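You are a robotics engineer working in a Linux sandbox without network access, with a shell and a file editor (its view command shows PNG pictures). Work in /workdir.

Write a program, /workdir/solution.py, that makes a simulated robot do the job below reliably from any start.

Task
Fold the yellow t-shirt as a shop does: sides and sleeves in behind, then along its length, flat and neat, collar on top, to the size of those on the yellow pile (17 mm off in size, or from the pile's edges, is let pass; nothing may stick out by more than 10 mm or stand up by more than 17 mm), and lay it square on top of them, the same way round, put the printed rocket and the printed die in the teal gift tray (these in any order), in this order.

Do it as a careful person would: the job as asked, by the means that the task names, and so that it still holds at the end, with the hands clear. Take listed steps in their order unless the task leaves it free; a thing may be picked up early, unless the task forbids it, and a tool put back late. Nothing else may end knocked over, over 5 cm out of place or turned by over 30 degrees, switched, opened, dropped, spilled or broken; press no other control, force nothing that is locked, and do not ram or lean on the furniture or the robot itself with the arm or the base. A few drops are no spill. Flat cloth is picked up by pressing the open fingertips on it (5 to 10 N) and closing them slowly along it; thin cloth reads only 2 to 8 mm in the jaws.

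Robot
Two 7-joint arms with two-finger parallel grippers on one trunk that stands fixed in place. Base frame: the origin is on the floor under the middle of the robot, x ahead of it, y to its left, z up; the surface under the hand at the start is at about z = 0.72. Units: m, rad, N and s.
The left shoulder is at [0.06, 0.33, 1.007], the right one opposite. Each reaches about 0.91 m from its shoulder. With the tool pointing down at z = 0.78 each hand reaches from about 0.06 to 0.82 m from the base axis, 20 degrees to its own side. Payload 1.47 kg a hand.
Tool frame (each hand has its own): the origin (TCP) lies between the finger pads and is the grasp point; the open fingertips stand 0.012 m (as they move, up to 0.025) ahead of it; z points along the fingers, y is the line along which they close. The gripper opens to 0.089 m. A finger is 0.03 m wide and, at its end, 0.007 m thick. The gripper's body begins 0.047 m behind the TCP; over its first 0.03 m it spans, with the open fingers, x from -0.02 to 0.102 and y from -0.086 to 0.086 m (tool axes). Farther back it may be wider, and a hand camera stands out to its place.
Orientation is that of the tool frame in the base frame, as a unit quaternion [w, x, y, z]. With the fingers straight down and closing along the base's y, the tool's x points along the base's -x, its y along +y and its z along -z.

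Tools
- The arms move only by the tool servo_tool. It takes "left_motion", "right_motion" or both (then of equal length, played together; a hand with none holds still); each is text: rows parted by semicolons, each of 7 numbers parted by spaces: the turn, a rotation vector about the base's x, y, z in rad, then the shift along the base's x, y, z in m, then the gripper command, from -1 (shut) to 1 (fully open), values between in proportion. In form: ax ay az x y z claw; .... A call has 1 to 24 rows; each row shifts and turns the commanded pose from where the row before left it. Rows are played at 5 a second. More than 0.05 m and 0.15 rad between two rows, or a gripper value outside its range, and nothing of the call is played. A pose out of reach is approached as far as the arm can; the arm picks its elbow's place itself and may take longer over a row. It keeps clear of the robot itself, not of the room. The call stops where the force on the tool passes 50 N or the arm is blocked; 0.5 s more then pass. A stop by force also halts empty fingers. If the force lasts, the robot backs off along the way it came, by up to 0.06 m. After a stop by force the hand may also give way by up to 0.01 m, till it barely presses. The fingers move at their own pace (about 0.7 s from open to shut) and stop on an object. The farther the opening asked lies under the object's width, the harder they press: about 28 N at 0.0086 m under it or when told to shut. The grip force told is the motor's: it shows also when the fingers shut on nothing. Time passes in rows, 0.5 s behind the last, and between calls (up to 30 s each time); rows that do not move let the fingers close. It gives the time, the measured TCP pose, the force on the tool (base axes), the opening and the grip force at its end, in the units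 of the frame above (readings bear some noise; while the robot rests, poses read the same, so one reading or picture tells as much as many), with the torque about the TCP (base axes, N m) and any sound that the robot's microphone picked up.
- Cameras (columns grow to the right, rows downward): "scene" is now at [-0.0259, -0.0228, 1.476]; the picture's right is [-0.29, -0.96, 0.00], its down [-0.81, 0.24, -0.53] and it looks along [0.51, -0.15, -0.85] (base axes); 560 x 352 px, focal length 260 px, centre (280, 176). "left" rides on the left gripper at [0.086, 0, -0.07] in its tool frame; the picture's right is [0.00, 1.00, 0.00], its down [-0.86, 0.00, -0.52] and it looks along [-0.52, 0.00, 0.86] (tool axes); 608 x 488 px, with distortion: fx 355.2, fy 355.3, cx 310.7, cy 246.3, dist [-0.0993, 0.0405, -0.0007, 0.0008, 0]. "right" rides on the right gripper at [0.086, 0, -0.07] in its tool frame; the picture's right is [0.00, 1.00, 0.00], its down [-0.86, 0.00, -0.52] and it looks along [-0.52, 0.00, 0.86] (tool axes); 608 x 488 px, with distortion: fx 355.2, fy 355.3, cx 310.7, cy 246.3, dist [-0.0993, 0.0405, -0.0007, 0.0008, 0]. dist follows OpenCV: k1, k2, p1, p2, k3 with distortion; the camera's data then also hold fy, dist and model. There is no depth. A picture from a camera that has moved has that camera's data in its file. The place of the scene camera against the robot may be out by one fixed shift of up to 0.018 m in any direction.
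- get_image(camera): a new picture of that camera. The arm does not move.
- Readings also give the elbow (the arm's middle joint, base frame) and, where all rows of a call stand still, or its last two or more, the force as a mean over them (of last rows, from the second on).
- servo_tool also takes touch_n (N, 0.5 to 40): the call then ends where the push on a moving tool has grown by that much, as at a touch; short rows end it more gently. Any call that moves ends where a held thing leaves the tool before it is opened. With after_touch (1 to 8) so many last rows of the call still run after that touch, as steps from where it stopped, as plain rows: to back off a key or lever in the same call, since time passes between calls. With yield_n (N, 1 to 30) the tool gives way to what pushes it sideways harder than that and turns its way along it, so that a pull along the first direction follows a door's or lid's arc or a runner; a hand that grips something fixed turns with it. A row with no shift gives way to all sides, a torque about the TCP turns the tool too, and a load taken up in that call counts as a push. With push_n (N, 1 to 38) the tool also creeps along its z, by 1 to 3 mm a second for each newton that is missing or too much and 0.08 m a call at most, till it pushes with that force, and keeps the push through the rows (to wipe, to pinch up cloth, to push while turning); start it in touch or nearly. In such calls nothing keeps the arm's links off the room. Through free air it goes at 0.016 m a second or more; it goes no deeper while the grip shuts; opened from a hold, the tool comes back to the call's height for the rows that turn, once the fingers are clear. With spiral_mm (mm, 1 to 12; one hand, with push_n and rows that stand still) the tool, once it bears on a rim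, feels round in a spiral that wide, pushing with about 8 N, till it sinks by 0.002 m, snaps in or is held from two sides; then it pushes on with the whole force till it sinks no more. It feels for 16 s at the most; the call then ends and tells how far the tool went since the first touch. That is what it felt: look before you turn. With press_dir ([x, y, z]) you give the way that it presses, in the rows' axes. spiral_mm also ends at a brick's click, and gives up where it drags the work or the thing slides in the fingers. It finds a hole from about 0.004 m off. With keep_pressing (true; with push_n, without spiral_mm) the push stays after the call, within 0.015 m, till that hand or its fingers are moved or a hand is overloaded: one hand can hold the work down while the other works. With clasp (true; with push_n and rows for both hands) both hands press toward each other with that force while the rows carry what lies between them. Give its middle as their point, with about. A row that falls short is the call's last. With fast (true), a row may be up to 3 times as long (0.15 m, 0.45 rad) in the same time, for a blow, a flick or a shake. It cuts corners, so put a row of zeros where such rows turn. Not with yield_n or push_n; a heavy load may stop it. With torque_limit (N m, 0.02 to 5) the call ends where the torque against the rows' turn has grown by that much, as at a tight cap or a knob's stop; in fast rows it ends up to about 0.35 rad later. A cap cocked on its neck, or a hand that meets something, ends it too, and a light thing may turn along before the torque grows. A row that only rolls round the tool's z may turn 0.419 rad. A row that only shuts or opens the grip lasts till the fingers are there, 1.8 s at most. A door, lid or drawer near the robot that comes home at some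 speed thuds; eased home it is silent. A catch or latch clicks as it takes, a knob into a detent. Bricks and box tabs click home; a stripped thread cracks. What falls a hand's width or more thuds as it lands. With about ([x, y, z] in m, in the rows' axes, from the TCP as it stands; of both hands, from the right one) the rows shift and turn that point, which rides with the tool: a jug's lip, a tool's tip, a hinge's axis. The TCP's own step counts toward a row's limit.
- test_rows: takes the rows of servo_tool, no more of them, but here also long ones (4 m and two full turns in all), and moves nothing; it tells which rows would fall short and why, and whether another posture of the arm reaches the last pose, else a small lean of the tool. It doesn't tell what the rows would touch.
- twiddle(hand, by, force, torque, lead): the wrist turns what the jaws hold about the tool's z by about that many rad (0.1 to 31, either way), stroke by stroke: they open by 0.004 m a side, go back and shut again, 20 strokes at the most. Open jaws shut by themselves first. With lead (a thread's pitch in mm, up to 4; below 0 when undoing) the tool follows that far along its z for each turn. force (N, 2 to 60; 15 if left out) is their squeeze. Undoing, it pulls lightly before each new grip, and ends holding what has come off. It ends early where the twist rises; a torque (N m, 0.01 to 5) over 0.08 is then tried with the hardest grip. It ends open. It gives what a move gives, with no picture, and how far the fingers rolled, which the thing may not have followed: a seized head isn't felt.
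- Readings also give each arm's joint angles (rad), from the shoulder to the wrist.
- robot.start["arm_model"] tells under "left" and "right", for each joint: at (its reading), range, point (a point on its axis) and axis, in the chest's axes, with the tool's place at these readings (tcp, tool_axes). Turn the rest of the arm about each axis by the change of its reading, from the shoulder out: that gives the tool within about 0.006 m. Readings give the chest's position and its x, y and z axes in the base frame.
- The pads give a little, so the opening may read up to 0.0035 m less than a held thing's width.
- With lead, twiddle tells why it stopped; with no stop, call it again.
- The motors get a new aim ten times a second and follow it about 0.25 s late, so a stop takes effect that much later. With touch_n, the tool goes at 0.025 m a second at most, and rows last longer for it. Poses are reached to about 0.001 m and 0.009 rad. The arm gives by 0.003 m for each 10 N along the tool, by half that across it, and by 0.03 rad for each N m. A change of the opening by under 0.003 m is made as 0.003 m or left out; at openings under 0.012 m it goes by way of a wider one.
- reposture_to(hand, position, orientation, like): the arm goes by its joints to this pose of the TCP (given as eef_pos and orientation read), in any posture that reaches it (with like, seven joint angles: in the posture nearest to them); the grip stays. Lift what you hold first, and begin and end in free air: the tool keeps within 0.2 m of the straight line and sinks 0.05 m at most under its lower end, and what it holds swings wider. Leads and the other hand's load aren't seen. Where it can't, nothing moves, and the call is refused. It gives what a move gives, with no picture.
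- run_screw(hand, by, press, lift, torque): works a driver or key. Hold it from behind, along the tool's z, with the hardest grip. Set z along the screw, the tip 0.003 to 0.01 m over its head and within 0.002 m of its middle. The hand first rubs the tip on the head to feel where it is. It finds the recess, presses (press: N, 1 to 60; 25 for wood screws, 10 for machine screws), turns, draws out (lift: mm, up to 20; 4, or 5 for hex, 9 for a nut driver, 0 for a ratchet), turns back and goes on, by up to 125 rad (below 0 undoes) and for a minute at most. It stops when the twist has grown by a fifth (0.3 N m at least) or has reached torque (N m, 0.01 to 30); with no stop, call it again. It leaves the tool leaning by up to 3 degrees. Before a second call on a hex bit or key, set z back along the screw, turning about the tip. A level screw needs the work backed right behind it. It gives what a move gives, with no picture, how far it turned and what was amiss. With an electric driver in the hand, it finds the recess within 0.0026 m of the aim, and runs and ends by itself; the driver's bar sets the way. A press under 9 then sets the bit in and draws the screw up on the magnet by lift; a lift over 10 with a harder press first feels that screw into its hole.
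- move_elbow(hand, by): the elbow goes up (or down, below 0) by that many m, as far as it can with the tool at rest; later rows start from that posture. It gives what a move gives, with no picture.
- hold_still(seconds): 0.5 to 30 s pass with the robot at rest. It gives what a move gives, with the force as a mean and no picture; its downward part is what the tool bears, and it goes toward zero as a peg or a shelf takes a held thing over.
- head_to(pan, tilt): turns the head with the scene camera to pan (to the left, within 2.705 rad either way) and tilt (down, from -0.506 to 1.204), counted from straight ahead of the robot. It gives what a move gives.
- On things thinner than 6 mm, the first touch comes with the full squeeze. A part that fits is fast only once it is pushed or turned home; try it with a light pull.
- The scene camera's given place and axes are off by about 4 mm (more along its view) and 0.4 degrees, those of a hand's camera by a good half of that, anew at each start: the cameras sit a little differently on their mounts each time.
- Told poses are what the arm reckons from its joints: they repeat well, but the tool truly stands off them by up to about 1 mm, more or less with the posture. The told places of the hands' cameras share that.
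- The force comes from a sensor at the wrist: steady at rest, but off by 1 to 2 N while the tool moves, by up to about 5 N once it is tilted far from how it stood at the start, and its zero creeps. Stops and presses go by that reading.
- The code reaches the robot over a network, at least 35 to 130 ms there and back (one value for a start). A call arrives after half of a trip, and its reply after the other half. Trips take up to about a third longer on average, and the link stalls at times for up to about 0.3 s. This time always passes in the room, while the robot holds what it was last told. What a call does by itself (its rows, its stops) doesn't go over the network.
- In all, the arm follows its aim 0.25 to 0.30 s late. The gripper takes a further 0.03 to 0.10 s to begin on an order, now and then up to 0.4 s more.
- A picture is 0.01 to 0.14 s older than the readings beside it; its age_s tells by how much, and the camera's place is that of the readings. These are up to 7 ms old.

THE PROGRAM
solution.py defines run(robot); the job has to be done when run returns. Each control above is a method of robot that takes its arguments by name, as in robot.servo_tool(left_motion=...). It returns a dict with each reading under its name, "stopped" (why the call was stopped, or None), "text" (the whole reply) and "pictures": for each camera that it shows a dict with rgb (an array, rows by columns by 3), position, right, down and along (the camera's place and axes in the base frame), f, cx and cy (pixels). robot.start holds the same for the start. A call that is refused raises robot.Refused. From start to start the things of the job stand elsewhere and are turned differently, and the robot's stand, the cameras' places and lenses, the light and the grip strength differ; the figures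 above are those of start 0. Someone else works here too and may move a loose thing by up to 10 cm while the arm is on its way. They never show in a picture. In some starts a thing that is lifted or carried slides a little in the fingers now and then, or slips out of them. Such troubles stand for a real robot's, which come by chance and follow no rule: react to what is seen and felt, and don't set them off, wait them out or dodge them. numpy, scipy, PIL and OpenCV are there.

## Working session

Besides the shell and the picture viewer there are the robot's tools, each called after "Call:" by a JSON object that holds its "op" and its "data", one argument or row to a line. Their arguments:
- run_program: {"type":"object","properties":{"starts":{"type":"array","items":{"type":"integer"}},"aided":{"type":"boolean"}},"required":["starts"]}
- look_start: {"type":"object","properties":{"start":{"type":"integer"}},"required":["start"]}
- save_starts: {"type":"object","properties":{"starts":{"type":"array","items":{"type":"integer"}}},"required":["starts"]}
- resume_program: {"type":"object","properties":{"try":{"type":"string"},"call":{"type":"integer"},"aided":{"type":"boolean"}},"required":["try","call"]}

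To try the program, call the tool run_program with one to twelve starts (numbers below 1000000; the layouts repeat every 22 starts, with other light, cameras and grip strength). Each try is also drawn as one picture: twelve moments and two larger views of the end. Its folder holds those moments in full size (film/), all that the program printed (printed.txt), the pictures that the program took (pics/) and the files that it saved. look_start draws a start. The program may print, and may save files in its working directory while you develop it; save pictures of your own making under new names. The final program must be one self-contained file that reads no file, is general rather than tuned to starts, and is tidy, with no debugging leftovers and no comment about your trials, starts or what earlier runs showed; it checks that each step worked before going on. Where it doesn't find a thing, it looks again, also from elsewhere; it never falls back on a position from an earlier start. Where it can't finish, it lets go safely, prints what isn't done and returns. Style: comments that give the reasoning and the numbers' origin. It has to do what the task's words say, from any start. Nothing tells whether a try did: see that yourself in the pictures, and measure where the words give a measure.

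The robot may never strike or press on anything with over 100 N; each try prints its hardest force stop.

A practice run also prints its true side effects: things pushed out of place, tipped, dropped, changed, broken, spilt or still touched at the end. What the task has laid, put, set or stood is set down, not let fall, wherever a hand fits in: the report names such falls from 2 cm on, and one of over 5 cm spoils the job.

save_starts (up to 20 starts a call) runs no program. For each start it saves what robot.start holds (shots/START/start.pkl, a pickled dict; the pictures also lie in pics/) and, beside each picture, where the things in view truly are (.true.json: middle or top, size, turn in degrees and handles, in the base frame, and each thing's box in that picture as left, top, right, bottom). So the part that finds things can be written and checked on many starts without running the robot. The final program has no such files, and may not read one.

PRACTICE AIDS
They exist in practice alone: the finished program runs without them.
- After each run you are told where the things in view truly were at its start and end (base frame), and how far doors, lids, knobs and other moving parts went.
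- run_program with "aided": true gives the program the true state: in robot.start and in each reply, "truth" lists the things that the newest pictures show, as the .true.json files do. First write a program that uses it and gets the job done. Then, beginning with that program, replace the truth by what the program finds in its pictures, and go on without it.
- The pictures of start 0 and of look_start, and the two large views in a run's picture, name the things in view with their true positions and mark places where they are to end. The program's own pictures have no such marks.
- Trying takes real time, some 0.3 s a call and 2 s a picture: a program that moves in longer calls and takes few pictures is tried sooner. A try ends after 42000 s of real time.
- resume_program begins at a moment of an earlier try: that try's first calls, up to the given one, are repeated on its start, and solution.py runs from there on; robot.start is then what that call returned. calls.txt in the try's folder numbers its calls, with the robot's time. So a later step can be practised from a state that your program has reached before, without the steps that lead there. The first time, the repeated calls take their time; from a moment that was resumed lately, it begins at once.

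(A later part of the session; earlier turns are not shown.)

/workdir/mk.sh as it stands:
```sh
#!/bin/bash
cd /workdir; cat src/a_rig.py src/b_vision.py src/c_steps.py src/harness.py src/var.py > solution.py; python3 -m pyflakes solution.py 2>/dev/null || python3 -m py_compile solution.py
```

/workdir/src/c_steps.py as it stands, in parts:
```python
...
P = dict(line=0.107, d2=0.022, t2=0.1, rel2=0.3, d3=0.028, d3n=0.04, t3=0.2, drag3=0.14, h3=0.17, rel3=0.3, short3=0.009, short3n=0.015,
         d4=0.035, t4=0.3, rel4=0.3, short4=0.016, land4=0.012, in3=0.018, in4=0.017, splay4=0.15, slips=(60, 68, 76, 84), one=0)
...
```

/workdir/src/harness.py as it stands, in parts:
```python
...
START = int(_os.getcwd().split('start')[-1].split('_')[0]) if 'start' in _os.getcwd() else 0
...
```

```bash
cd /workdir && sed -n 1,400p src/c_steps.py
```

```text
# -------------------------------------------------------------------------------- the table

WIDTH = 0.177               # between the side folds; their curl adds 8 mm, and the pile is 0.189 by 0.229
PILE_TOP = 0.042
ROOM = {'pile': 0.025, 'die': 0.035, 'tray': 0.035, 'rocket': 0.06}     # kept free round the cloth
P = dict(line=0.107, d2=0.022, t2=0.1, rel2=0.3, d3=0.028, d3n=0.04, t3=0.2, drag3=0.14, h3=0.17, rel3=0.3, short3=0.009, short3n=0.015,
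         d4=0.035, t4=0.3, rel4=0.3, short4=0.016, land4=0.012, in3=0.018, in4=0.017, splay4=0.15, slips=(60, 68, 76, 84), one=0)


class Layout:
    """Where everything lies, from four pictures by the hands' cameras."""

    def __init__(self, rig):
        for height, aside in ((0.52, 0.33), (0.56, 0.24), (0.48, 0.42)):
            shots = []
            for x, tilt in ((0.48, 0.2), (0.66, 0.5)):
                rig.travel({hand: camera_pose(hand, vec(x, aside * np.sign(SHOULDER[hand][1])), height, 0, tilt)
                            for hand in HANDS})
                shots += [rig.picture(hand) for hand in HANDS]
            if self.take_from(shots) and self.pile.mean(0)[1] > 0:
                rig.set_mirror(-int(rig.mirror[1]))
                for shot in shots:
                    shot.update({name: shot[name] * (1, -1, 1) for name in ('position', 'right', 'down', 'along')})
            if self.take_from(shots):
                return
        raise Trouble('the spread shirt and the pile were not both found')

    def take_from(self, shots):
        outlines = sorted(yellow_map(shots, 0.004), key=area_of, reverse=True)
        # Spread out, the shirt covers four times what a folded one does.
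        if len(outlines) < 2 or not 0.015 < area_of(outlines[1]) < 0.5 * area_of(outlines[0]):
            return False
        self.shirt = FlatShirt(outlines[0])
        near = outlines[1].mean(0)
        self.pile = max(yellow_map(shots, PILE_TOP / 2), key=lambda outline: depth_inside(outline, near))
        self.things = {name: best_sighting(shots, name) for name in THINGS}
        self.edge = near_edge(shots, self.shirt.outline[:, 0].min())
        return True

    def obstacles(self):
        return {name: outline for name, outline in {**self.things, 'pile': self.pile}.items() if outline is not None}


def strain(hand, xy, height=0.0):
    """By how much the place lies outside what the hand reaches with its fingers straight down."""
    distance = wrist_distance(hand, pose(xy, height, 0))
    return max(0.0, distance - WRIST_FARTHEST, WRIST_NEAREST + 0.02 - distance)


def plan_place(shape, obstacles, edge, collar_inner):
    """Where to lay the turned shirt: the middle of its fold line, and that line's way outward.

    `shape` is its outline, along and across that line. It must keep clear of the other things,
    and lie so that the inner hand reaches the grips that follow.
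    """
    cell, corner = 0.002, vec(-0.5, -0.3)
    free = cv2.fillPoly(np.ones((500, 500), np.uint8), [((shape - corner) / cell).astype(np.int32)], 0)
    clearance = cell * (cv2.distanceTransform(free, cv2.DIST_L2, 5) - cv2.distanceTransform(1 - free, cv2.DIST_L2, 5))
    inner_end = shape[:, 0].min()
    second_grip = shape[np.argmax(shape[:, 1])] if collar_inner else shape[np.argmax(shape @ (-1, 1))]

    def crowding(middle, along):
        total = 0.0
        for name, outline in obstacles.items():
            local = (outline[::3] - middle) @ np.stack([along, left_of(along)], 1)
            column, row = np.clip((local - corner) / cell, 0, 499).astype(int).T
            total += max(0.0, ROOM[name] - clearance[row, column].min())
        return total

    def cost(place):
        middle, along = place

        def at(s, t):
            return middle + along * s + left_of(along) * t
        overhang = max(0.0, edge + 0.035 - at(inner_end, 0)[0], edge + 0.035 - at(-inner_end, 0)[0])
        return (20 * (crowding(middle, along) + overhang) + strain(INNER, at(*second_grip)) + strain(INNER, at(0, WIDTH - 0.02))
                + strain(OUTER, at(-inner_end, -0.04)) + strain(OUTER, at(0, 0.02))
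                + 0.4 * abs(at(inner_end, WIDTH / 2)[1] - 0.04) + 0.06 * abs(along[0]) + 0.1 * abs(middle[0] - 0.35))

    best = min(((vec(x, y), unit(np.radians(angle))) for x in np.arange(0.33, 0.42, 0.015)
                for y in np.arange(-0.34, -0.1, 0.008) for angle in range(-100, -74, 5)), key=cost)
    return *best, crowding(*best)


# ------------------------------------------------------------------------------- pinching cloth

class Grip:
    """A pinch: one fingertip stays on the cloth at `anchor`, the other gathers `width` of cloth
    toward it, going the way `toward`. A tilt sets the gathering finger lower than the other."""

    def __init__(self, hand, anchor, toward, width, camera, tilt=0.0, thickness=0.004, lean=(0, 0)):
        self.toward, self.width, self.tilt = toward, width, tilt
        gap = width / np.cos(tilt)
        xy = anchor - toward * width / 2
        # It starts 3 mm over what either finger meets first; a finger's end is 7 mm thick.
        height = 0.003 + max(thickness - gap / 2 * np.sin(tilt), (gap / 2 + 0.007) * np.sin(tilt))
        q = pose(xy, height, yaw_for(hand, xy, camera), toward * tilt + lean, gap)
        # Leaning along the fingertips' edge keeps both of them on the cloth.
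        self.pose = within_reach(hand, q, left_of(toward))
        self.pose[2] += 0.015 * abs(self.pose[4:6] @ left_of(toward))

    def closed(self, q, part=1.0):
        travel = (self.width / 2 - 0.001) * part
        return shifted(q, self.toward * travel, up=travel * np.tan(self.tilt), gap=0)


def edge_grip(hand, edge, inward, depth, camera, **more):
    """A grip on an edge: the gathering finger starts on the table, 12 mm off it, and takes all layers."""
    return Grip(hand, edge + inward * depth, inward, depth + 0.012, camera, **more)


def hover(rig, grips):
    """Brings the hands over their grips; each comes in from its own side."""
    beside = {hand: shifted(grip.pose, (0, 0.1 * np.sign(SHOULDER[hand][1])), height=0.14)
              for hand, grip in grips.items()}
    rig.travel(beside)
    rig.move({hand: [within_reach(hand, shifted(grip.pose, height=0.11)), shifted(grip.pose, up=0.05)]
              for hand, grip in grips.items()})
    rig.aim_at_measured(*grips)


def pinch(rig, grips, least=0.001):
    """Presses with 7 N and closes slowly, then lifts a little. Raises Trouble unless every hand holds."""
    rig.move({hand: grip.pose for hand, grip in grips.items()}, step=0.03)
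    rig.move({hand: shifted(rig.aim[hand], up=-0.0005) for hand in grips}, rows=2, push_n=7)
    closing = {hand: [rig.aim[hand] + (grip.closed(rig.aim[hand], 0.95) - rig.aim[hand]) * i / 4 for i in range(1, 5)]
               + [grip.closed(rig.aim[hand], part) for part in (0.975, 1.0)] for hand, grip in grips.items()}
    rig.move(closing, push_n=7)
    rig.move({hand: shifted(rig.aim[hand], up=0.025) for hand in grips}, step=0.015)
    if not all(rig.holds(hand, least) for hand in grips):
        rig.move({hand: shifted(rig.aim[hand], up=-0.017) for hand in grips}, step=0.015)
        let_go(rig, {hand: -grip.toward for hand, grip in grips.items()})
        raise Missed('a pinch took no cloth')


class Missed(Trouble):
    """The cloth wasn't taken and lies as it did: the step can be tried again."""


def let_go(rig, ways):
    """Opens 25 mm and draws off low, so that the finger behind strokes the pinched edge down."""
    rig.move({hand: [shifted(rig.aim[hand], up=0.001 * i, gap=0.025 * i / 3) for i in (1, 2, 3)]
              + [within_reach(hand, shifted(rig.aim[hand], way * 0.035, up=0.02, gap=0.025))]
              for hand, way in ways.items()}, step=0.022)
    rig.rise(*ways)


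def carry(rig, paths, aside=None, **options):
    """Moves the hands with their cloth. Given `aside`, the inner hand gains reach by leaning that way only."""
    rig.move({hand: [within_reach(hand, q, aside if hand == INNER else None) for q in path]
              for hand, path in paths.items()}, **options)
    if not all(rig.holds(hand) for hand in paths):
        raise Trouble('the cloth slipped from the fingers')


class Pair:
    """Both hands as one: they keep their distance, and their yaw against the line between them."""

    def __init__(self, rig):
        inner, outer = rig.aim[INNER], rig.aim[OUTER]
        self.middle, self.half = (inner[:2] + outer[:2]) / 2, norm(outer[:2] - inner[:2]) / 2
        self.angle = azimuth(outer[:2] - inner[:2])
        self.yaws = {INNER: inner[3], OUTER: outer[3]}

    def paths(self, *stations):
        """Each station: middle, height, angle of the line from the inner hand to the outer, lean, splay."""
        return {hand: [pose(middle + sign * self.half * unit(angle), height, self.yaws[hand] + wrap(angle - self.angle),
                            lean - sign * splay * unit(angle)) for middle, height, angle, lean, splay in stations]
                for hand, sign in ((INNER, -1), (OUTER, 1))}


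NO_LEAN = vec(0, 0)
SPLAY = 0.1                 # hands only a folded shirt's width apart lean out, or the wrists would meet


# ---------------------------------------------------------------------------------- the folds

def take_fold_line(rig, shirt, points):
    """Pinches the spread shirt at both points. If the far one is out of reach, or the arms would
    meet there, the inner hand first draws the shirt nearer by its own."""
    def grip(hand, point):
        return Grip(hand, point - 0.02 * shirt.inward, -shirt.inward, 0.04, azimuth(shirt.axis))

    def seen_at(hand, point, guess):
        patch = shirt.outline[np.linalg.norm(shirt.outline - point, axis=1) < 0.11]
        rig.travel({hand: camera_pose(hand, point + guess - vec(0.02, 0), 0.34, 0, 0.5)})
        outline = yellow_outline(rig.picture(hand), shirt.centre + guess, 0.004)
        shift, misfit = shift_onto(patch, outline, guess)
        if misfit > 0.012:
            raise Trouble('the shirt does not lie flat where it is to be pinched')
        return point + shift

    near = {INNER: grip(INNER, points[INNER])}
    rig.travel({OUTER: shifted(rig.parked(OUTER), (0, -0.1))})
    hover(rig, near)
    pinch(rig, near)
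    draw = vec(0, 0)
    while strain(OUTER, points[OUTER] + draw) > 0.01 and (points[INNER] + draw)[0] > 0.30:
        draw -= 0.005 * shirt.axis
    # The wrist leans to its own side, out from under the other forearm.
    lean = vec(0, -np.clip((-0.04 - points[INNER][1]) * 4, 0, 0.6))
    carry(rig, {INNER: [shifted(rig.aim[INNER], draw, height=0.02, lean=lean)]}, step=0.025)
    far = {OUTER: grip(OUTER, seen_at(OUTER, points[OUTER], draw))}
    hover(rig, far)
    pinch(rig, far)


def turn_over(rig, layout):
    """Lays the shirt on its face with the first side folded onto its back; gives its middle and
    its way outward."""
    shirt = layout.shirt
    line = shirt.middle + P['line']
    near, far = span(shirt.outline, shirt.axis, line)
    points = {INNER: shirt.axis * (near + 0.02) + shirt.inward * line,
              OUTER: shirt.axis * (far - 0.02) + shirt.inward * line}
    across = line - shirt.outline @ shirt.inward
    hang = across.max()
    # On the folded side the hands need 0.07 to draw off.
    shape = np.stack([shirt.outline @ shirt.axis - (near + far) / 2, np.where(across > 0, across, -0.07)], 1)
    middle, along, crowding = plan_place(shape, layout.obstacles(), layout.edge, not shirt.collar_far)
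    say('PLAN', middle, np.degrees(azimuth(along)), 'crowding', crowding, 'hang', hang)
    away, angle = left_of(along), azimuth(along)

    take_fold_line(rig, shirt, points)
    pair = Pair(rig)
    end = middle - 0.018 * away      # the fold comes to lie that far behind the fingertips
    top = end + away * (hang + 0.036)
    carry(rig, pair.paths((pair.middle, 0.05, pair.angle, NO_LEAN, 0),
                          (pair.middle + 0.25 * (top - pair.middle) + (0, -0.03), hang, -0.6, vec(0.25, -0.1), 0),
                          (top, hang - 0.014, angle, 0.7 * away, 0)))
    # Coming down at 45 degrees lays the cloth out behind the hands, neither dragged nor heaped.
    carry(rig, pair.paths((end + 0.03 * away, 0.03, angle, NO_LEAN, 0), (end + 0.015 * away, 0.02, angle, NO_LEAN, 0),
                          (end, 0.013, angle, NO_LEAN, 0)))
    let_go(rig, {hand: -away for hand in HANDS})
    return middle, along


def fit_side(outline, along, first, last, side):
    """The near (0) or far (1) side of the cloth between two places along it: a point and its way."""
    away = left_of(along)
    s = np.linspace(first, last, 12)
    t = [span(outline, away, -at)[side] for at in s]
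    slope, start = np.polyfit(s, t, 1)
    return along * s.mean() + away * (start + slope * s.mean()), unit(azimuth(along) + np.arctan(slope))


def arc(q, end, height, rise, lean):
    """Half a turn of a flap: from q up by `rise` and over to `end`."""
    path = []
    for angle in np.linspace(0, PI, 9)[1:]:
        part = (1 - np.cos(angle)) / 2
        path.append(shifted(q, (end - q[:2]) * part, up=(height - q[2]) * part + rise * abs(np.sin(angle)) ** 0.8,
                            lean=q[4:6] + (lean - q[4:6]) * part))
    return path


def fold_second_side(rig, middle, along, collar_inner):
    """Turns the far side and its sleeve over the back, by the hem's corner and the sleeve's tip."""
    centre = middle + left_of(along) * 0.16
    outline = yellow_outline(rig.look(centre + vec(-0.01, 0), 0.5, heading=azimuth(left_of(along))), centre, 0.007)
    s = outline @ along
    fold, along = fit_side(outline, along, s.min() + 0.06, s.max() - 0.06, 0)
    away = left_of(along)
    to_hem = along if collar_inner else -along
    hem = span(outline, to_hem, (fold + away * 0.21) @ left_of(to_hem), 0.01)[1]
    corner = to_hem * (hem - 0.017) + away * span(outline, away, to_hem * (hem - 0.017) @ left_of(away))[1]
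    tip = outline[np.argmax(outline @ away)] + 0.006 * to_hem
    say('OP2', 'fold', fold, np.degrees(azimuth(along)), 'corner', corner, (corner - fold) @ away, 'tip', tip, (tip - fold) @ away)
    if not (0.22 < (corner - fold) @ away < 0.28 and 0.30 < (tip - fold) @ away < 0.38):
        raise Trouble('the turned shirt does not lie flat')
    hem_hand, sleeve_hand = (OUTER, INNER) if collar_inner else (INNER, OUTER)
    # The cameras face each other: that way the last joints stay in the middle of their range.
    camera = {INNER: azimuth(along), OUTER: azimuth(-along)}
    grips = {hem_hand: edge_grip(hem_hand, corner, -away, P['d2'], camera[hem_hand], tilt=P['t2']),
             sleeve_hand: edge_grip(sleeve_hand, tip - 0.002 * away, -away, P['d2'] + 0.002, camera[sleeve_hand], tilt=P['t2'])}
    hover(rig, grips)
    pinch(rig, grips)
    paths = {}
    for hand, slack in ((hem_hand, 0.006), (sleeve_hand, 0.018)):
        q = rig.aim[hand]
        flap = (q[:2] - fold) @ away - WIDTH - 0.003
        paths[hand] = arc(q, q[:2] - away * (2 * flap - slack), 0.016 if hand == hem_hand else 0.022,
                          0.55 * flap - 0.012, away * P['rel2'])
    carry(rig, paths)
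    let_go(rig, {hand: -away for hand in HANDS})
    return fold + away * WIDTH / 2, along


def fold_in_length(rig, middle, along, collar_inner):
    """Turns the inner end over onto the outer one; gives the middle of the result and its way outward."""
    outline = yellow_outline(rig.look(middle + vec(0.01, 0), 0.42, heading=azimuth(left_of(along))), middle, 0.008)
    s = outline @ along
    (near, near_way), (far, far_way) = (fit_side(outline, along, s.min() + 0.05, s.max() - 0.05, side) for side in (0, 1))
    middle, along = (near + far) / 2, unit(azimuth(near_way + far_way))
    away = left_of(along)
    width = (far - near) @ away
    say('OP3', 'middle', middle, np.degrees(azimuth(along)), 'width', width, 'taper', np.degrees(azimuth(far_way) - azimuth(near_way)), 'len', np.ptp(s))
    sides = span(outline, away, -(s.min() + 0.045))
    lanes = {INNER: sides[1] - P['in3'], OUTER: sides[0] + P['in3']}
    edges = {hand: along * span(outline, along, lane)[0] + away * lane for hand, lane in lanes.items()}
    camera = {INNER: azimuth(away), OUTER: azimuth(-away)}
    # At the shoulders the turned-in flaps end 15 mm short of the edge, so the pinch goes deeper there.
    depth, short = (P['d3n'], P['short3n']) if collar_inner else (P['d3'], P['short3'])
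    grips = {hand: edge_grip(hand, edges[hand], along, depth, camera[hand], tilt=P['t3'], thickness=0.008,
                             lean=away * SPLAY * (-1 if hand == INNER else 1)) for hand in HANDS}
    hover(rig, grips)
    pinch(rig, grips)
    pair = Pair(rig)
    start, angle = pair.middle, pair.angle

    def station(ahead, height, lean=0.0, splay=SPLAY, base=start):
        return base + along * ahead, height, angle, along * lean, splay

    # Drawing the shirt inward first brings its outer end within the inner hand's reach.
    carry(rig, pair.paths(station(-0.01, 0.07), station(-0.06, 0.135), station(-P['drag3'], P['h3'], 0, 0.15)), step=0.035)
    carry(rig, pair.paths(station(-0.09, 0.215), station(0.0, 0.2), station(0.1, 0.11)), step=0.04)
    goal = start + along * 0.2
    outline = yellow_outline(rig.picture(INNER), goal - along * 0.04, 0.008)
    other = yellow_outline(rig.picture(OUTER), goal - along * 0.04, 0.008)
    ends = [span(o, along, start @ away + t)[1] for o, t in ((outline, 0.072), (other, -0.072))]
    sides = (span(other, away, -(np.mean(ends) - 0.04))[0], span(outline, away, -(np.mean(ends) - 0.04))[1])
    say('OP3 outer end', ends, 'nominal', goal @ along, 'sides', sides, 'hands', start @ away)
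    goal = along * (np.mean(ends) - short) + away * np.mean(sides)
    carry(rig, pair.paths(station(-0.03, 0.05, -P['rel3'] / 2, base=goal), station(0, 0.026, -P['rel3'], base=goal)), step=0.03)
    let_go(rig, {hand: along for hand in HANDS})
    return goal - along * 0.1, along


# ----------------------------------------------------------------------------------- the pile

def see_pile(rig, near, collar=None, height=PILE_TOP - 0.008):
    """The pile from straight above, where its sides add nothing to its outline."""
    for _ in range(3):
        shot = rig.look(near, 0.38, heading=azimuth(near - SHOULDER[OUTER]), tilt=0.45)
        outline = yellow_outline(shot, near, height)
        middle = box_of(outline, unit(0))[0]
        if norm(middle - near) < 0.03:
            break
        near = middle
    # The neck leaves the collar's end bare, so the print lies toward the fold.
    mark = print_of(shot, outline, height)
    pile = Pile(*box_of(outline, middle - mark if collar is None else collar), mark)
    say('PILE', pile.middle, np.degrees(azimuth(pile.collar)), pile.length, pile.width, 'print', (mark - pile.middle) @ pile.collar, (mark - pile.middle) @ left_of(pile.collar))
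    return pile


def see_package(rig, middle, way):
    """The folded shirt on the table: its outline, and its box, whose axis lies nearest to `way`."""
    outline = yellow_outline(rig.look(middle + vec(0.01, 0), 0.36, heading=azimuth(middle - SHOULDER[OUTER]), tilt=0.4), middle, 0.015)
    box = box_of(outline, way)
    say('PACKAGE', box[0], np.degrees(azimuth(box[1])), box[2:], 'fill', area_of(outline) / box[2] / box[3])
    return outline, box


def gap_to_box(points, middle, axis, length, width):
    """How far the nearest of the points is outside the rectangle; below 0 inside."""
    gaps = abs((points - middle) @ np.stack([axis, left_of(axis)], 1)) - (length / 2, width / 2)
    return float((np.linalg.norm(np.maximum(gaps, 0), axis=1) + np.minimum(gaps.max(1), 0)).min())


def misfit(hand, q):
    """By how much the pose is too far for the arm, and by how much too near."""
    distance = wrist_distance(hand, q)
    return max(0.0, distance - WRIST_FARTHEST), max(0.0, WRIST_NEAREST + 0.015 - distance)


def laying(pile, length):
    """The hands' way over the pile, from where the fold comes down to where the collar is let go."""
    angle = azimuth(left_of(pile.collar) * -np.sign(pile.collar[0]))
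    hang = length - P['d4'] + 0.008
    end = pile.middle + pile.collar * (length / 2 - P['short4'])
    top = pile.middle - pile.collar * (length / 2 - P['land4'])
    return [(xy, PILE_TOP + height, angle, -pile.collar * lean, P['splay4']) for xy, height, lean in (
        (top, hang + 0.03, 0), (top, hang - 0.006, 0), (top + pile.collar * 0.07, hang - 0.055, 0),
        (end - pile.collar * 0.04, 0.058, P['rel4'] / 2), (end, 0.02, P['rel4']))]


def stations_for(pile, length, edge):
    """Places for the pile where both hands can lay the shirt on it, each with its cost, the best first."""
    facing = np.sign(pile.collar[0])
    found = []
    for angle in np.radians(np.arange(-10, 26, 7)):
        for x in np.arange(max(0.40, edge + 0.135), 0.55, 0.02):
            for y in np.arange(-0.48, -0.27, 0.015):
                place = Pile(vec(x, y), unit(angle) * facing)
                cost = 0.04 * abs(wrap(azimuth(place.collar) - azimuth(pile.collar))) + 0.03 * norm(place.middle - pile.middle)
                way = laying(place, length)
                for (middle, height, line, lean, splay), weight in ((way[0], 0.4), (way[-1], 1.0)):
                    for hand, sign in ((INNER, -1), (OUTER, 1)):
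                        q = pose(middle + sign * 0.075 * unit(line), height, 0, lean - sign * splay * unit(line))
                        cost += weight * sum(misfit(hand, q))
                found.append((cost, place))
    return sorted(found, key=lambda pair: pair[0])


def towing(hitch, heading, goal, slip, pull):
    """Places and headings of the fold's middle that turn the folded shirt like a trailer.

    A 0.18 by 0.22 plate that is pulled sideways at one end turns about a point 0.17 from that end
```

```bash
cd /workdir && sed -n 400,750p src/c_steps.py; cat src/harness.py src/var.py src/dry.py
```

```text
    A 0.18 by 0.22 plate that is pulled sideways at one end turns about a point 0.17 from that end
    (its centre of percussion). The pull is `slip` off its heading; a straight one smooths it at the end.
    """
    step = (heading - goal) / 8
    path = []
    for _ in range(8):
        hitch = hitch + unit(heading - step / 2 - slip) * 0.17 * step / np.sin(slip)
        heading -= step
        path.append((hitch, heading))
    return path + [(hitch + unit(goal) * pull, goal)]


def plan_swing(box, pile, obstacles, edge):
    """How to tow the folded shirt so that its open end faces the robot, and where the pile then goes."""
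    middle, to_fold, length, width = box
    stations = stations_for(pile, length, edge)
    behind = length / 2 - 0.02
    plans = []
    for slip in np.radians(P['slips']):
        for goal in np.radians((0, 12, 24)):
            for pull in np.arange(0.03, 0.17, 0.02):
                path = towing(middle + to_fold * behind, azimuth(to_fold), goal, slip, pull)
                boxes = [(hitch - unit(heading) * behind, unit(heading), length, width) for hitch, heading in path]
                crowding = sum(max(0.0, ROOM[name] - 0.015 - min(gap_to_box(outline[::3], *box) for box in boxes))
                               for name, outline in obstacles.items())
                end, ahead = boxes[-1][:2]
                cost = 20 * crowding + 0.02 * (slip + goal + pull) + strain(OUTER, path[-1][0])
                for hand, side in ((INNER, 1), (OUTER, -1)):
                    corner = end - ahead * (length / 2 - 0.01) + left_of(ahead) * 0.075 * side
                    cost += 2 * sum(misfit(hand, pose(corner, 0.01, 0, ahead * P['t4'] - left_of(ahead) * side * P['splay4'])))
                # The fingers need 0.03 more before the open end.
                taken = rectangle(end - ahead * 0.015, ahead, length + 0.03, width)
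                for extra, station in stations:
                    if gap_to_box(taken, station.middle, station.collar, pile.length, pile.width) > 0.035:
                        plans.append((cost + extra, path, station, (np.degrees(slip), np.degrees(goal), pull, crowding, cost, extra)))
                        break
    if not plans:
        raise Trouble('there is no room for the pile beside the folded shirt')
    best = min(plans, key=lambda plan: plan[0])
    say('SWING', np.array(best[3]), 'hitch', best[1][-1][0], 'STATION', best[2].middle, np.degrees(azimuth(best[2].collar)))
    return best[1:3]


def swing_round(rig, outline, box, path):
    """Tows the folded shirt by the middle of its fold; gives where it then lies, and the way of its fold."""
    middle, to_fold, length, _ = box
    lane = middle @ left_of(to_fold)
    edge = to_fold * span(outline, to_fold, lane)[1] + left_of(to_fold) * lane
    grip = {OUTER: edge_grip(OUTER, edge, -to_fold, 0.03, azimuth(to_fold) - PI / 2, tilt=0.3, thickness=0.018)}
    hover(rig, grip)
    pinch(rig, grip, 0.004)
    q = rig.aim[OUTER]
    carry(rig, {OUTER: [pose(hitch, 0.016, q[3] + heading - azimuth(to_fold), -0.15 * unit(heading))
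                        for hitch, heading in path]}, step=0.02)
    hitch, heading = path[-1]
    let_go(rig, {OUTER: unit(heading)})
    return hitch - unit(heading) * (length / 2 - 0.02), unit(heading)


class Push:
    """Pushing the pile at its foot with both open fingers, on one of its four sides (0: behind the
    fold, counted to the left). It goes `distance` and turns by `turn` on the way."""

    def __init__(self, pile, side, distance, turn):
        self.pile, self.side, self.distance, self.turn = pile, side, distance, turn
        self.heading = azimuth(pile.collar) + side * PI / 2
        self.half = (pile.width if side % 2 else pile.length) / 2 + 0.005       # the outline is of its rounded top
        self.inward = unit(self.heading)[1] > 0.5
        # The camera is on the side away from the shoulder, which rises when the hand leans for reach.
        # Pushing inward, it only may stand out behind if the hand leans far over the pile anyway.
        self.camera_behind = False
        start = self.pose(0, 0.022)
        self.camera_behind = bool(start[4:6] @ unit(self.heading) < -0.2 if self.inward else
                                  unit(self.heading + turn / 2) @ (start[:2] - SHOULDER[OUTER]) < 0)

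    def pile_at(self, part):
        return Pile(self.pile.middle + unit(self.heading + self.turn * part / 2) * self.distance * part,
                    unit(azimuth(self.pile.collar) + self.turn * part), self.pile.length, self.pile.width)

    def pose(self, part, back=0.0):
        way, midway = unit(self.heading + self.turn * part), self.heading + self.turn / 2
        xy = self.pile_at(part).middle - way * (self.half + 0.014 + back)      # half a finger's width behind
        # Leading with their tips, the fingers push the lowest shirt, which is 21 mm thick, and the hand
        # stays over the shirt on top. From outside they lean less, as furniture stands by the table.
        q = pose(xy, 0.012 - (TIP_NARROW - TIP_WIDE), 0, way * (0.08 if self.inward else 0.15), OPEN)
        if self.inward and self.camera_behind:
            q[4:6] = way * min(0.08, 4 * self.distance * part - 0.45)
        q = within_reach(OUTER, q, way)
        lean = q[4:6] @ way
        q[3] = yaw_for(OUTER, xy, midway + PI * self.camera_behind) + self.turn * (part - 0.5)
        return shifted(q, way * (lean * (TIP_NARROW - TIP_WIDE) + min(0.0, lean) * (0.035 if back > 0 else 0.012)))

    def cost(self, obstacles):
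        total = 0.02 + 0.05 * self.distance + 0.2 * max(0.0, abs(self.turn) - 0.05 - 4 * self.distance)
        for q in (self.pose(0, 0.022), self.pose(1)):
            # Fingers that trail their tips push the upper shirt first.
            total += 20 * sum(misfit(OUTER, q)[:1]) + 0.3 * max(0.0, 0.05 - q[4:6] @ unit(self.heading)) + 0.1 * max(0.0, norm(q[4:6]) - 0.15)
            total += 20 * max(0.0, 0.008 - gap_to_box(obstacles, q[:2], unit(self.heading), 0.03, 0.11))
        gap = min(gap_to_box(obstacles, pile.middle, pile.collar, pile.length, pile.width)
                  for pile in map(self.pile_at, (0.25, 0.5, 0.75, 1)))
        return total + 20 * max(0.0, 0.02 - gap)


def plan_pushes(pile, goal, obstacles, bounds):
    """Up to three pushes, sideways, lengthwise and sideways, that take the pile to the goal."""
    turn = wrap(azimuth(goal.collar) - azimuth(pile.collar))
    plans = []
    for fixed, value in [(2, 0.0)] + [(0, first) for first in np.arange(-15, 16) * 0.02]:
        lengths = vec(1, 1, 1)
        for _ in range(6):      # each push takes the share of the turn that its length is of the whole way
            shares = (abs(lengths) + 1e-6) / (abs(lengths) + 1e-6).sum()
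            angles = azimuth(pile.collar) + turn * (np.cumsum(shares) - shares / 2) + (PI / 2, 0, PI / 2)
            lengths = np.linalg.solve([np.cos(angles), np.sin(angles), np.eye(3)[fixed]], [*(goal.middle - pile.middle), value])
        pushes, at, cost = [], pile, 0.0
        for length, share, side in zip(lengths, shares, (1, 0, 1)):
            push = Push(at, side + 2 * (length < 0), abs(length), turn * share)
            at = push.pile_at(1)
            if push.distance > 0.003:
                pushes.append(push)
                cost += push.cost(obstacles) + 20 * np.maximum(bounds - at.middle, 0).sum()
        plans.append((cost, pushes))
    cost, pushes = min(plans, key=lambda plan: plan[0])
    say('PUSHES', round(cost, 3), [(int(p.side), round(float(p.distance), 3), round(np.degrees(p.turn))) for p in pushes])
    return pushes


def slide_pile(rig, pile, goal, obstacles, bounds, tolerance, height):
    """Pushes the pile to the goal, looking after each push; gives where it then stands."""
    slack = np.zeros(4)     # for each side, by how much the last push there fell short
    for _ in range(8):
        if norm(goal.middle - pile.middle) < tolerance and abs(wrap(azimuth(goal.collar) - azimuth(pile.collar))) < 9 * tolerance:
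            break
        pushes = plan_pushes(pile, goal, obstacles, bounds)
        if not pushes:
            break
        push = pushes[0]
        start = push.pose(0, 0.022)
        rig.travel({OUTER: start})
        if rig.move({OUTER: start}, step=0.03, touch_n=8):
            rig.rise(OUTER, to=0.15)
            raise Trouble('the hand finds no room behind the pile')
        rig.move({OUTER: [push.pose(0, 0.008)] + [push.pose(i / 4, -slack[push.side]) for i in range(5)]
                  + [push.pose(1, 0.015)]}, step=0.02)
        rig.rise(OUTER, to=0.15)
        expected = push.pile_at(1)
        seen = see_pile(rig, expected.middle, expected.collar, height)
        slack[push.side] += np.clip((expected.middle - seen.middle) @ unit(push.heading + push.turn), -0.012, 0.012)
        say('   off', seen.middle - expected.middle, np.degrees(wrap(azimuth(seen.collar) - azimuth(expected.collar))))
        pile = Pile(seen.middle, seen.collar, pile.length, pile.width, seen.mark)
    return pile


def lay_on_pile(rig, outline, box, pile):
    """Lifts the folded shirt by the corners of its open end, where the pinches lock every layer, and
    lays it on the pile, fold first. Going toward the pile's collar brings the shirt's collar on top."""
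    _, ahead, length, _ = box
    left = left_of(ahead)
    sides = span(outline, left, -((outline @ ahead).min() + 0.05))
    lanes = {INNER: sides[1] - P['in4'], OUTER: sides[0] + P['in4']}
    # Both cameras face outward: facing inward, the inner one would end under its forearm.
    grips = {hand: edge_grip(hand, ahead * span(outline, ahead, lane)[0] + left * lane, ahead, P['d4'], azimuth(-left),
                             tilt=P['t4'], thickness=0.014, lean=left * P['splay4'] * (-1 if hand == INNER else 1))
             for hand, lane in lanes.items()}
    hover(rig, grips)
    pinch(rig, grips, 0.003)
    pair = Pair(rig)
    way = laying(pile, length)
    top, clear, angle, _, splay = way[0]
    lifted = pair.middle + ahead * 0.11
    carry(rig, pair.paths((pair.middle + ahead * 0.02, 0.09, pair.angle, ahead * 0.2, splay),
                          (lifted, clear - 0.04, pair.angle, NO_LEAN, splay),
                          (lifted + 0.2 * (top - lifted), clear, pair.angle, NO_LEAN, splay), way[0]), step=0.03, aside=unit(angle))
    rig.picture(OUTER)
    rig.head()
    carry(rig, pair.paths(*way[1:]), step=0.025, aside=unit(angle))
    rig.picture(OUTER)
    let_go(rig, {hand: pile.collar for hand in HANDS})


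# ------------------------------------------------------------------------- the rocket and the die

TRAY_FLOOR = 0.004


def find(rig, name, near):
    """The thing's outline from close and straight above. Where it isn't, looks wider, then all over."""
    def look(xy, height):
        shot = rig.look(xy, height, INNER, azimuth(xy - SHOULDER[INNER]), 0.45)
        return best_sighting([shot], name)

    places = [] if near is None else [(near, 0.25), (near, 0.45)]
    places += [(vec(x, y), 0.45) for y in (0.12, 0.38, -0.1) for x in (0.42, 0.66)]
    for xy, height in places:
        outline = look(xy, height)
        for _ in range(3):
            if outline is None:
                break
            if height < 0.3 and norm(outline.mean(0) - xy) < 0.03:
                return outline
            xy, height = outline.mean(0), 0.25
            outline = look(xy, height)
    raise Trouble(f'the {name} was not found')


def thickest_part(outline):
    """The middle of the greatest circle inside the outline: the rocket's body, without its fins."""
    corner = outline.min(0) - 0.002
    mask = cv2.fillPoly(np.zeros((300, 300), np.uint8), [((outline - corner) / 0.0005).astype(np.int32)], 1)
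    depth = cv2.distanceTransform(mask, cv2.DIST_L2, 5)
    rows, columns = np.nonzero(depth > 0.85 * depth.max())
    return corner + 0.0005 * vec(columns.mean(), rows.mean())


def plan_grip(name, outline, others):
    """The open hand's pose round the thing, with as much room for the fingers as there is."""
    middle, axis, length, width = box_of(outline, unit(0))
    if name == 'die':
        height, headings = 0.008, azimuth(axis) + np.arange(4) * PI / 2
    elif max(length, width) > 0.052:        # the rocket lies on its side
        middle, height = thickest_part(outline), 0.005
        headings = azimuth(axis if length > width else left_of(axis)) + vec(0, PI)
    else:                                   # it stands: the fingertips stay above its fins
        middle, height, headings = thickest_part(outline), 0.022, np.arange(12) * PI / 6

    def cost(heading):
        gaps = abs((others - middle) @ np.stack([unit(heading), left_of(unit(heading))], 1)) - (0.015, 0.045)
        return (max(0.0, 0.015 - gaps.max(1).min())
                + 0.002 * abs(wrap(heading - azimuth(middle - SHOULDER[INNER]))))

    heading = min(headings, key=cost)
    q = within_reach(INNER, pose(middle, height, yaw_for(INNER, middle, heading), gap=0.06), unit(heading))
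    return shifted(q, up=0.015 * norm(q[4:6]))


def put_in_tray(rig, name, outline, tray, others):
    """Carries the thing low over the table and sets it down in the tray's freer half."""
    def held():
        return rig.read(INNER, 'opening') > 0.012

    grip = plan_grip(name, outline, np.concatenate([tray, *others]))
    over = shifted(grip, height=0.085)
    rig.travel({INNER: over})
    rig.move({INNER: over})
    # Someone may have moved it while the hand was on its way.
    if not any(norm(seen.mean(0) - outline.mean(0)) < 0.012 for seen in sightings(rig.picture(INNER), name)):
        raise Missed(f'the {name} was moved')
    if rig.move({INNER: grip}, step=0.02, touch_n=5):
        raise Missed(f'the fingers met something on their way down to the {name}')
    rig.move({INNER: shifted(grip, gap=0.036)})
    rig.move({INNER: shifted(grip, gap=0)}, rows=4)
    width = rig.read(INNER, 'opening')

    middle, axis, length, breadth = box_of(tray, unit(0))
    axis = axis if length > breadth else left_of(axis)
    inside = [other.mean(0) for other in others if depth_inside(tray, other.mean(0)) > 0]
    # The first thing goes to the half away from the second one, which then needn't pass over it.
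    shunned = (inside or [other.mean(0) for other in others] or [grip[:2]])[0]
    spot = middle - axis * 0.032 * np.sign((shunned - middle) @ axis)
    # The jaws open across the tray, where there is room for them.
    heading = azimuth(axis * np.sign(axis @ (spot - SHOULDER[INNER])))
    turn = yaw_for(INNER, spot, heading) - grip[3]
    lean = unit(azimuth(grip[4:6]) + turn) * norm(grip[4:6])
    down = within_reach(INNER, shifted(grip, spot - grip[:2], up=TRAY_FLOOR, turn=turn, lean=lean, gap=0), unit(heading))
    lift = 0.045 if name == 'rocket' or inside else 0.075       # over the rim, or over the rocket
    for path in (shifted(grip, up=lift, gap=0), shifted(down, up=lift - TRAY_FLOOR), shifted(down, up=0.02)):
        if not held():
            rig.move({INNER: shifted(rig.aim[INNER], up=0.03, gap=0.05)})
            raise Missed(f'the {name} is not in the fingers')
        rig.move({INNER: path}, step=0.03)
    rig.move({INNER: shifted(down, up=-0.006)}, step=0.005, touch_n=2.5)
    rig.move({INNER: shifted(rig.aim[INNER], up=0.001, gap=width + 0.018)}, rows=4)
    rig.move({INNER: shifted(rig.aim[INNER], height=0.09)}, step=0.025)


def fill_tray(rig, layout):
    places = {name: None if outline is None else outline.mean(0) for name, outline in layout.things.items()}
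    outlines = {}
    for _ in range(8):
        for name in ('die', 'rocket', 'tray'):
            outlines[name] = find(rig, name, places[name])
            places[name] = outlines[name].mean(0)
        say('THINGS', places)
        todo = [name for name in ('rocket', 'die') if depth_inside(outlines['tray'], places[name]) < 0.012]
        if not todo:
            return
        name = todo[0]
        try:
            put_in_tray(rig, name, outlines[name], outlines['tray'], [outlines['die' if name == 'rocket' else 'rocket']])
            places[name] = rig.aim[INNER][:2]
        except Missed as missed:
            say('MISSED', missed)
    raise Trouble('the rocket and the die are not both in the tray')


def attempt(step, *arguments, tries=3):
    for left in range(tries - 1, -1, -1):
        try:
            return step(*arguments)
        except Missed:
            if not left:
                raise


def shirt_onto_pile(rig):
    layout = Layout(rig)
    say('LAYOUT', 'mirror', rig.mirror[1], 'centre', layout.shirt.centre, np.degrees(azimuth(layout.shirt.axis)), layout.shirt.lopsided, layout.shirt.collar_far,
        {name: outline.mean(0) for name, outline in layout.obstacles().items()})
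    collar_inner = not layout.shirt.collar_far
    place = turn_over(rig, layout)
    place = attempt(fold_second_side, rig, *place, collar_inner)
    place = attempt(fold_in_length, rig, *place, collar_inner)
    return onto_pile(rig, layout, *place)


def onto_pile(rig, layout, middle, along):
    outline, box = see_package(rig, middle, -along)
    home = see_pile(rig, layout.pile.mean(0))
    path, station = plan_swing(box, home, layout.obstacles(), layout.edge)
    outline, box = see_package(rig, *attempt(swing_round, rig, outline, box, path))
    things = [outline for name, outline in layout.obstacles().items() if name != 'pile']
    bounds = vec(layout.edge + 0.07, min(home.middle[1], -0.6) - 0.01)
    pile = slide_pile(rig, home, station, np.concatenate([outline, *things]), bounds, 0.015, PILE_TOP - 0.008)
    # Pushing may have shifted the shirts on each other; the print tells where the top one is.
    top = Pile(pile.mark + pile.collar * norm(home.middle - home.mark), pile.collar)
    say('TOP', top.middle, top.middle - pile.middle)
    attempt(lay_on_pile, rig, outline, box, top)
    see_pile(rig, pile.middle, pile.collar, PILE_TOP + 0.012)
    side_view(rig, pile)
    slide_pile(rig, pile, home, np.concatenate([vec(0, 1)[None], *things]), bounds, 0.005, PILE_TOP + 0.012)
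    return layout


def side_view(rig, pile):
    xy = pile.middle + vec(0.02, 0.16)
    rig.travel({OUTER: pose(xy, 0.13, yaw_for(OUTER, xy, -PI / 2), (0, -0.6), OPEN)})
    rig.picture(OUTER)


def run(robot):
    rig = Rig(robot)
    try:
        layout = shirt_onto_pile(rig)
        fill_tray(rig, layout)
    except Trouble as trouble:
        print('Not done:', trouble)
        _tb.print_exc(file=_log)

# ======================= debug harness (not part of the final program)
import os as _os, sys as _sys, json as _json, time as _time, traceback as _tb
np.set_printoptions(precision=3, suppress=True, linewidth=170)
START = int(_os.getcwd().split('start')[-1].split('_')[0]) if 'start' in _os.getcwd() else 0
_log = open('log.txt', 'w'); _t0 = _time.time(); _n = [0]
def say(*a): print(*a, file=_log, flush=True)
def _where():
    names = [f.name for f in _tb.extract_stack() if f.filename.endswith('solution.py') and not f.name.startswith(('_', '<')) and f.name not in ('run', 'move', 'picture', 'servo_tool', 'get_image', 'do_job', 'test_rows', 'attempt')]
    return '.'.join(names)
class _Spy:
    def __init__(s, r): s.r = r; s.start = r.start; s.Refused = r.Refused; s.rig = None
    def __getattr__(s, k): return getattr(s.r, k)
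    def servo_tool(s, **k):
        L = s.r.servo_tool(**k)
        extra = [l[:260] for l in L['text'].split('\n') if not l.startswith(('t:', 'left_', 'right_', 'chest', 'head pan', 'left joints', 'right joints', 'truth'))]
        line = '%5.1f %4.0f %s n=%d' % (L['t'], _time.time() - _t0, _where(), len(next(v for v in k.values()).split(';')))
        if s.rig:
            old = s.rig.reading; s.rig.reading = L
            for h in HANDS:
                if s.rig.side[h] + '_motion' in k:
                    line += '\n      %s %s F=%s o=%s q=%s' % (h[0], s.rig.measured(h)[:6], s.rig.read(h, 'contact_force'), s.rig.read(h, 'opening'), ' '.join('%.1f' % v for v in s.rig.read(h, 'joint angles')))
            s.rig.reading = old
        say(line, *(['\n   TEXT', extra] if extra else []))
        return L
    def reposture_to(s, **k):
        try: L = s.r.reposture_to(**k)
        except s.Refused as e: say('REPOSTURE refused', _where(), e); raise
        say('%5.1f REPOSTURE' % L['t'], _where(), k['hand'], np.array(k['like']), '->', L[k['hand'] + '_joint angles'], L['stopped']); return L
    def test_rows(s, **k):
        r = s.r.test_rows(**k); say('TEST', _where(), r['text'][:230].replace('\n', ' ')); return r
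    def get_image(s, **k):
        r = s.r.get_image(**k); p = r['pictures'][k['camera']]; _n[0] += 1
        name = 'p%02d_%s' % (_n[0], _where().replace('.look', '').replace('.', '-'))
        cv2.imwrite(name + '.png', p['rgb'][:, :, ::-1])
        d = {a: np.asarray(v).tolist() for a, v in p.items() if a != 'rgb'}; d['truth'] = r.get('truth')
        d['mirror'] = float(s.rig.mirror[1]) if s.rig else 1
        _json.dump(d, open(name + '.json', 'w'))
        say('PIC', name, *[(t['name'][:8], t.get('centre'), t.get('yaw'), t.get('top_z')) for t in r.get('truth') or [] if 't-shirt' in t['name']])
        return r
_init = Rig.__init__
def _rig_init(self, robot):
    _init(self, robot); robot.rig = self
Rig.__init__ = _rig_init
def _head(self):
    p = self.robot.r.get_image(camera='scene')['pictures']['scene']; _n[0] += 1
    cv2.imwrite('p%02d_head.png' % _n[0], p['rgb'][:, :, ::-1])
Rig.head = _head
_run = run
def run(robot):
    _run(_Spy(robot))
P.update([{}, dict(t3=0.2, d3=0.028, rel3=0.3, t4=0.15, d4=0.035, rel4=0.3), dict(t3=0.0, d3=0.018, t4=0.45, d4=0.025, rel4=0.5, back=8)][START // 22 % 3])

# ---- dry run: all motions higher, synthetic outlines; from op3's result on
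_tcp = tcp_of; _meas = Rig.measured; LIFT = [0.0]
def tcp_of(q): return _tcp(q) + vec(0, 0, LIFT[0])
def _m(self, hand, gap=0.0):
    q = _meas(self, hand, gap); q[2] -= LIFT[0]; return q
Rig.measured = _m
_move = Rig.move
def _dry_move(self, paths, step=0.045, rows=1, **o):
    return _move(self, paths, 0.045, 1)
Rig.move = _dry_move
Rig.holds = lambda self, hand, least=0: True
S = {}
_see_pile = see_pile
def see_pile(rig, near, collar=None, height=0):
    if collar is None: return S['home']
    rig.look(near, 0.38, heading=azimuth(near - SHOULDER[OUTER]), tilt=0.45)
    return Pile(near, collar, S['home'].length, S['home'].width, near - 0.017 * collar)
def see_package(rig, middle, way):
    rig.look(middle + vec(0.01, 0), 0.36, heading=azimuth(middle - SHOULDER[OUTER]), tilt=0.4)
    say('PACKAGE', middle, np.degrees(azimuth(way)))
    p = rectangle(middle, way, 0.222, 0.186)
    return np.concatenate([np.linspace(a, b, 6, endpoint=False) for a, b in zip(p, np.roll(p, -1, 0))]), (middle, way, 0.222, 0.186)
def run(robot):
    rig = Rig(_Spy(robot))
    try:
        layout = Layout(rig); shirt = layout.shirt
        S['home'] = _see_pile(rig, layout.pile.mean(0))
        line = shirt.middle + P['line']; near, far = span(shirt.outline, shirt.axis, line)
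        across = line - shirt.outline @ shirt.inward
        shape = np.stack([shirt.outline @ shirt.axis - (near + far) / 2, np.where(across > 0, across, -0.07)], 1)
        middle, along, crowding = plan_place(shape, layout.obstacles(), layout.edge, not shirt.collar_far)
        say('PLAN', middle, np.degrees(azimuth(along)), 'crowding', crowding, 'edge', layout.edge)
        rig.travel({h: rig.parked(h) for h in HANDS})
        LIFT[0] = 0.045; rig.aim_at_measured(*HANDS)
        Rig.picture = lambda self, hand: None; Rig.head = lambda self: None
        onto_pile(rig, layout, middle - along * 0.105 + left_of(along) * 0.09, along)
        print('dry ok')
    except Trouble as trouble:
        print('Not done:', trouble); _tb.print_exc(file=_log)
```

```bash
cd /workdir && cat > src/var.py <<'EOF'
P.update([dict(t4=.3, d4=.035, rel4=.3, d3n=.035), dict(t4=.15, d4=.04, rel4=.3, d3n=.042), dict(t4=.45, d4=.03, rel4=.15, d3n=.038)][START // 22 % 3])
EOF
./mk.sh
```

```text
(no output)
```

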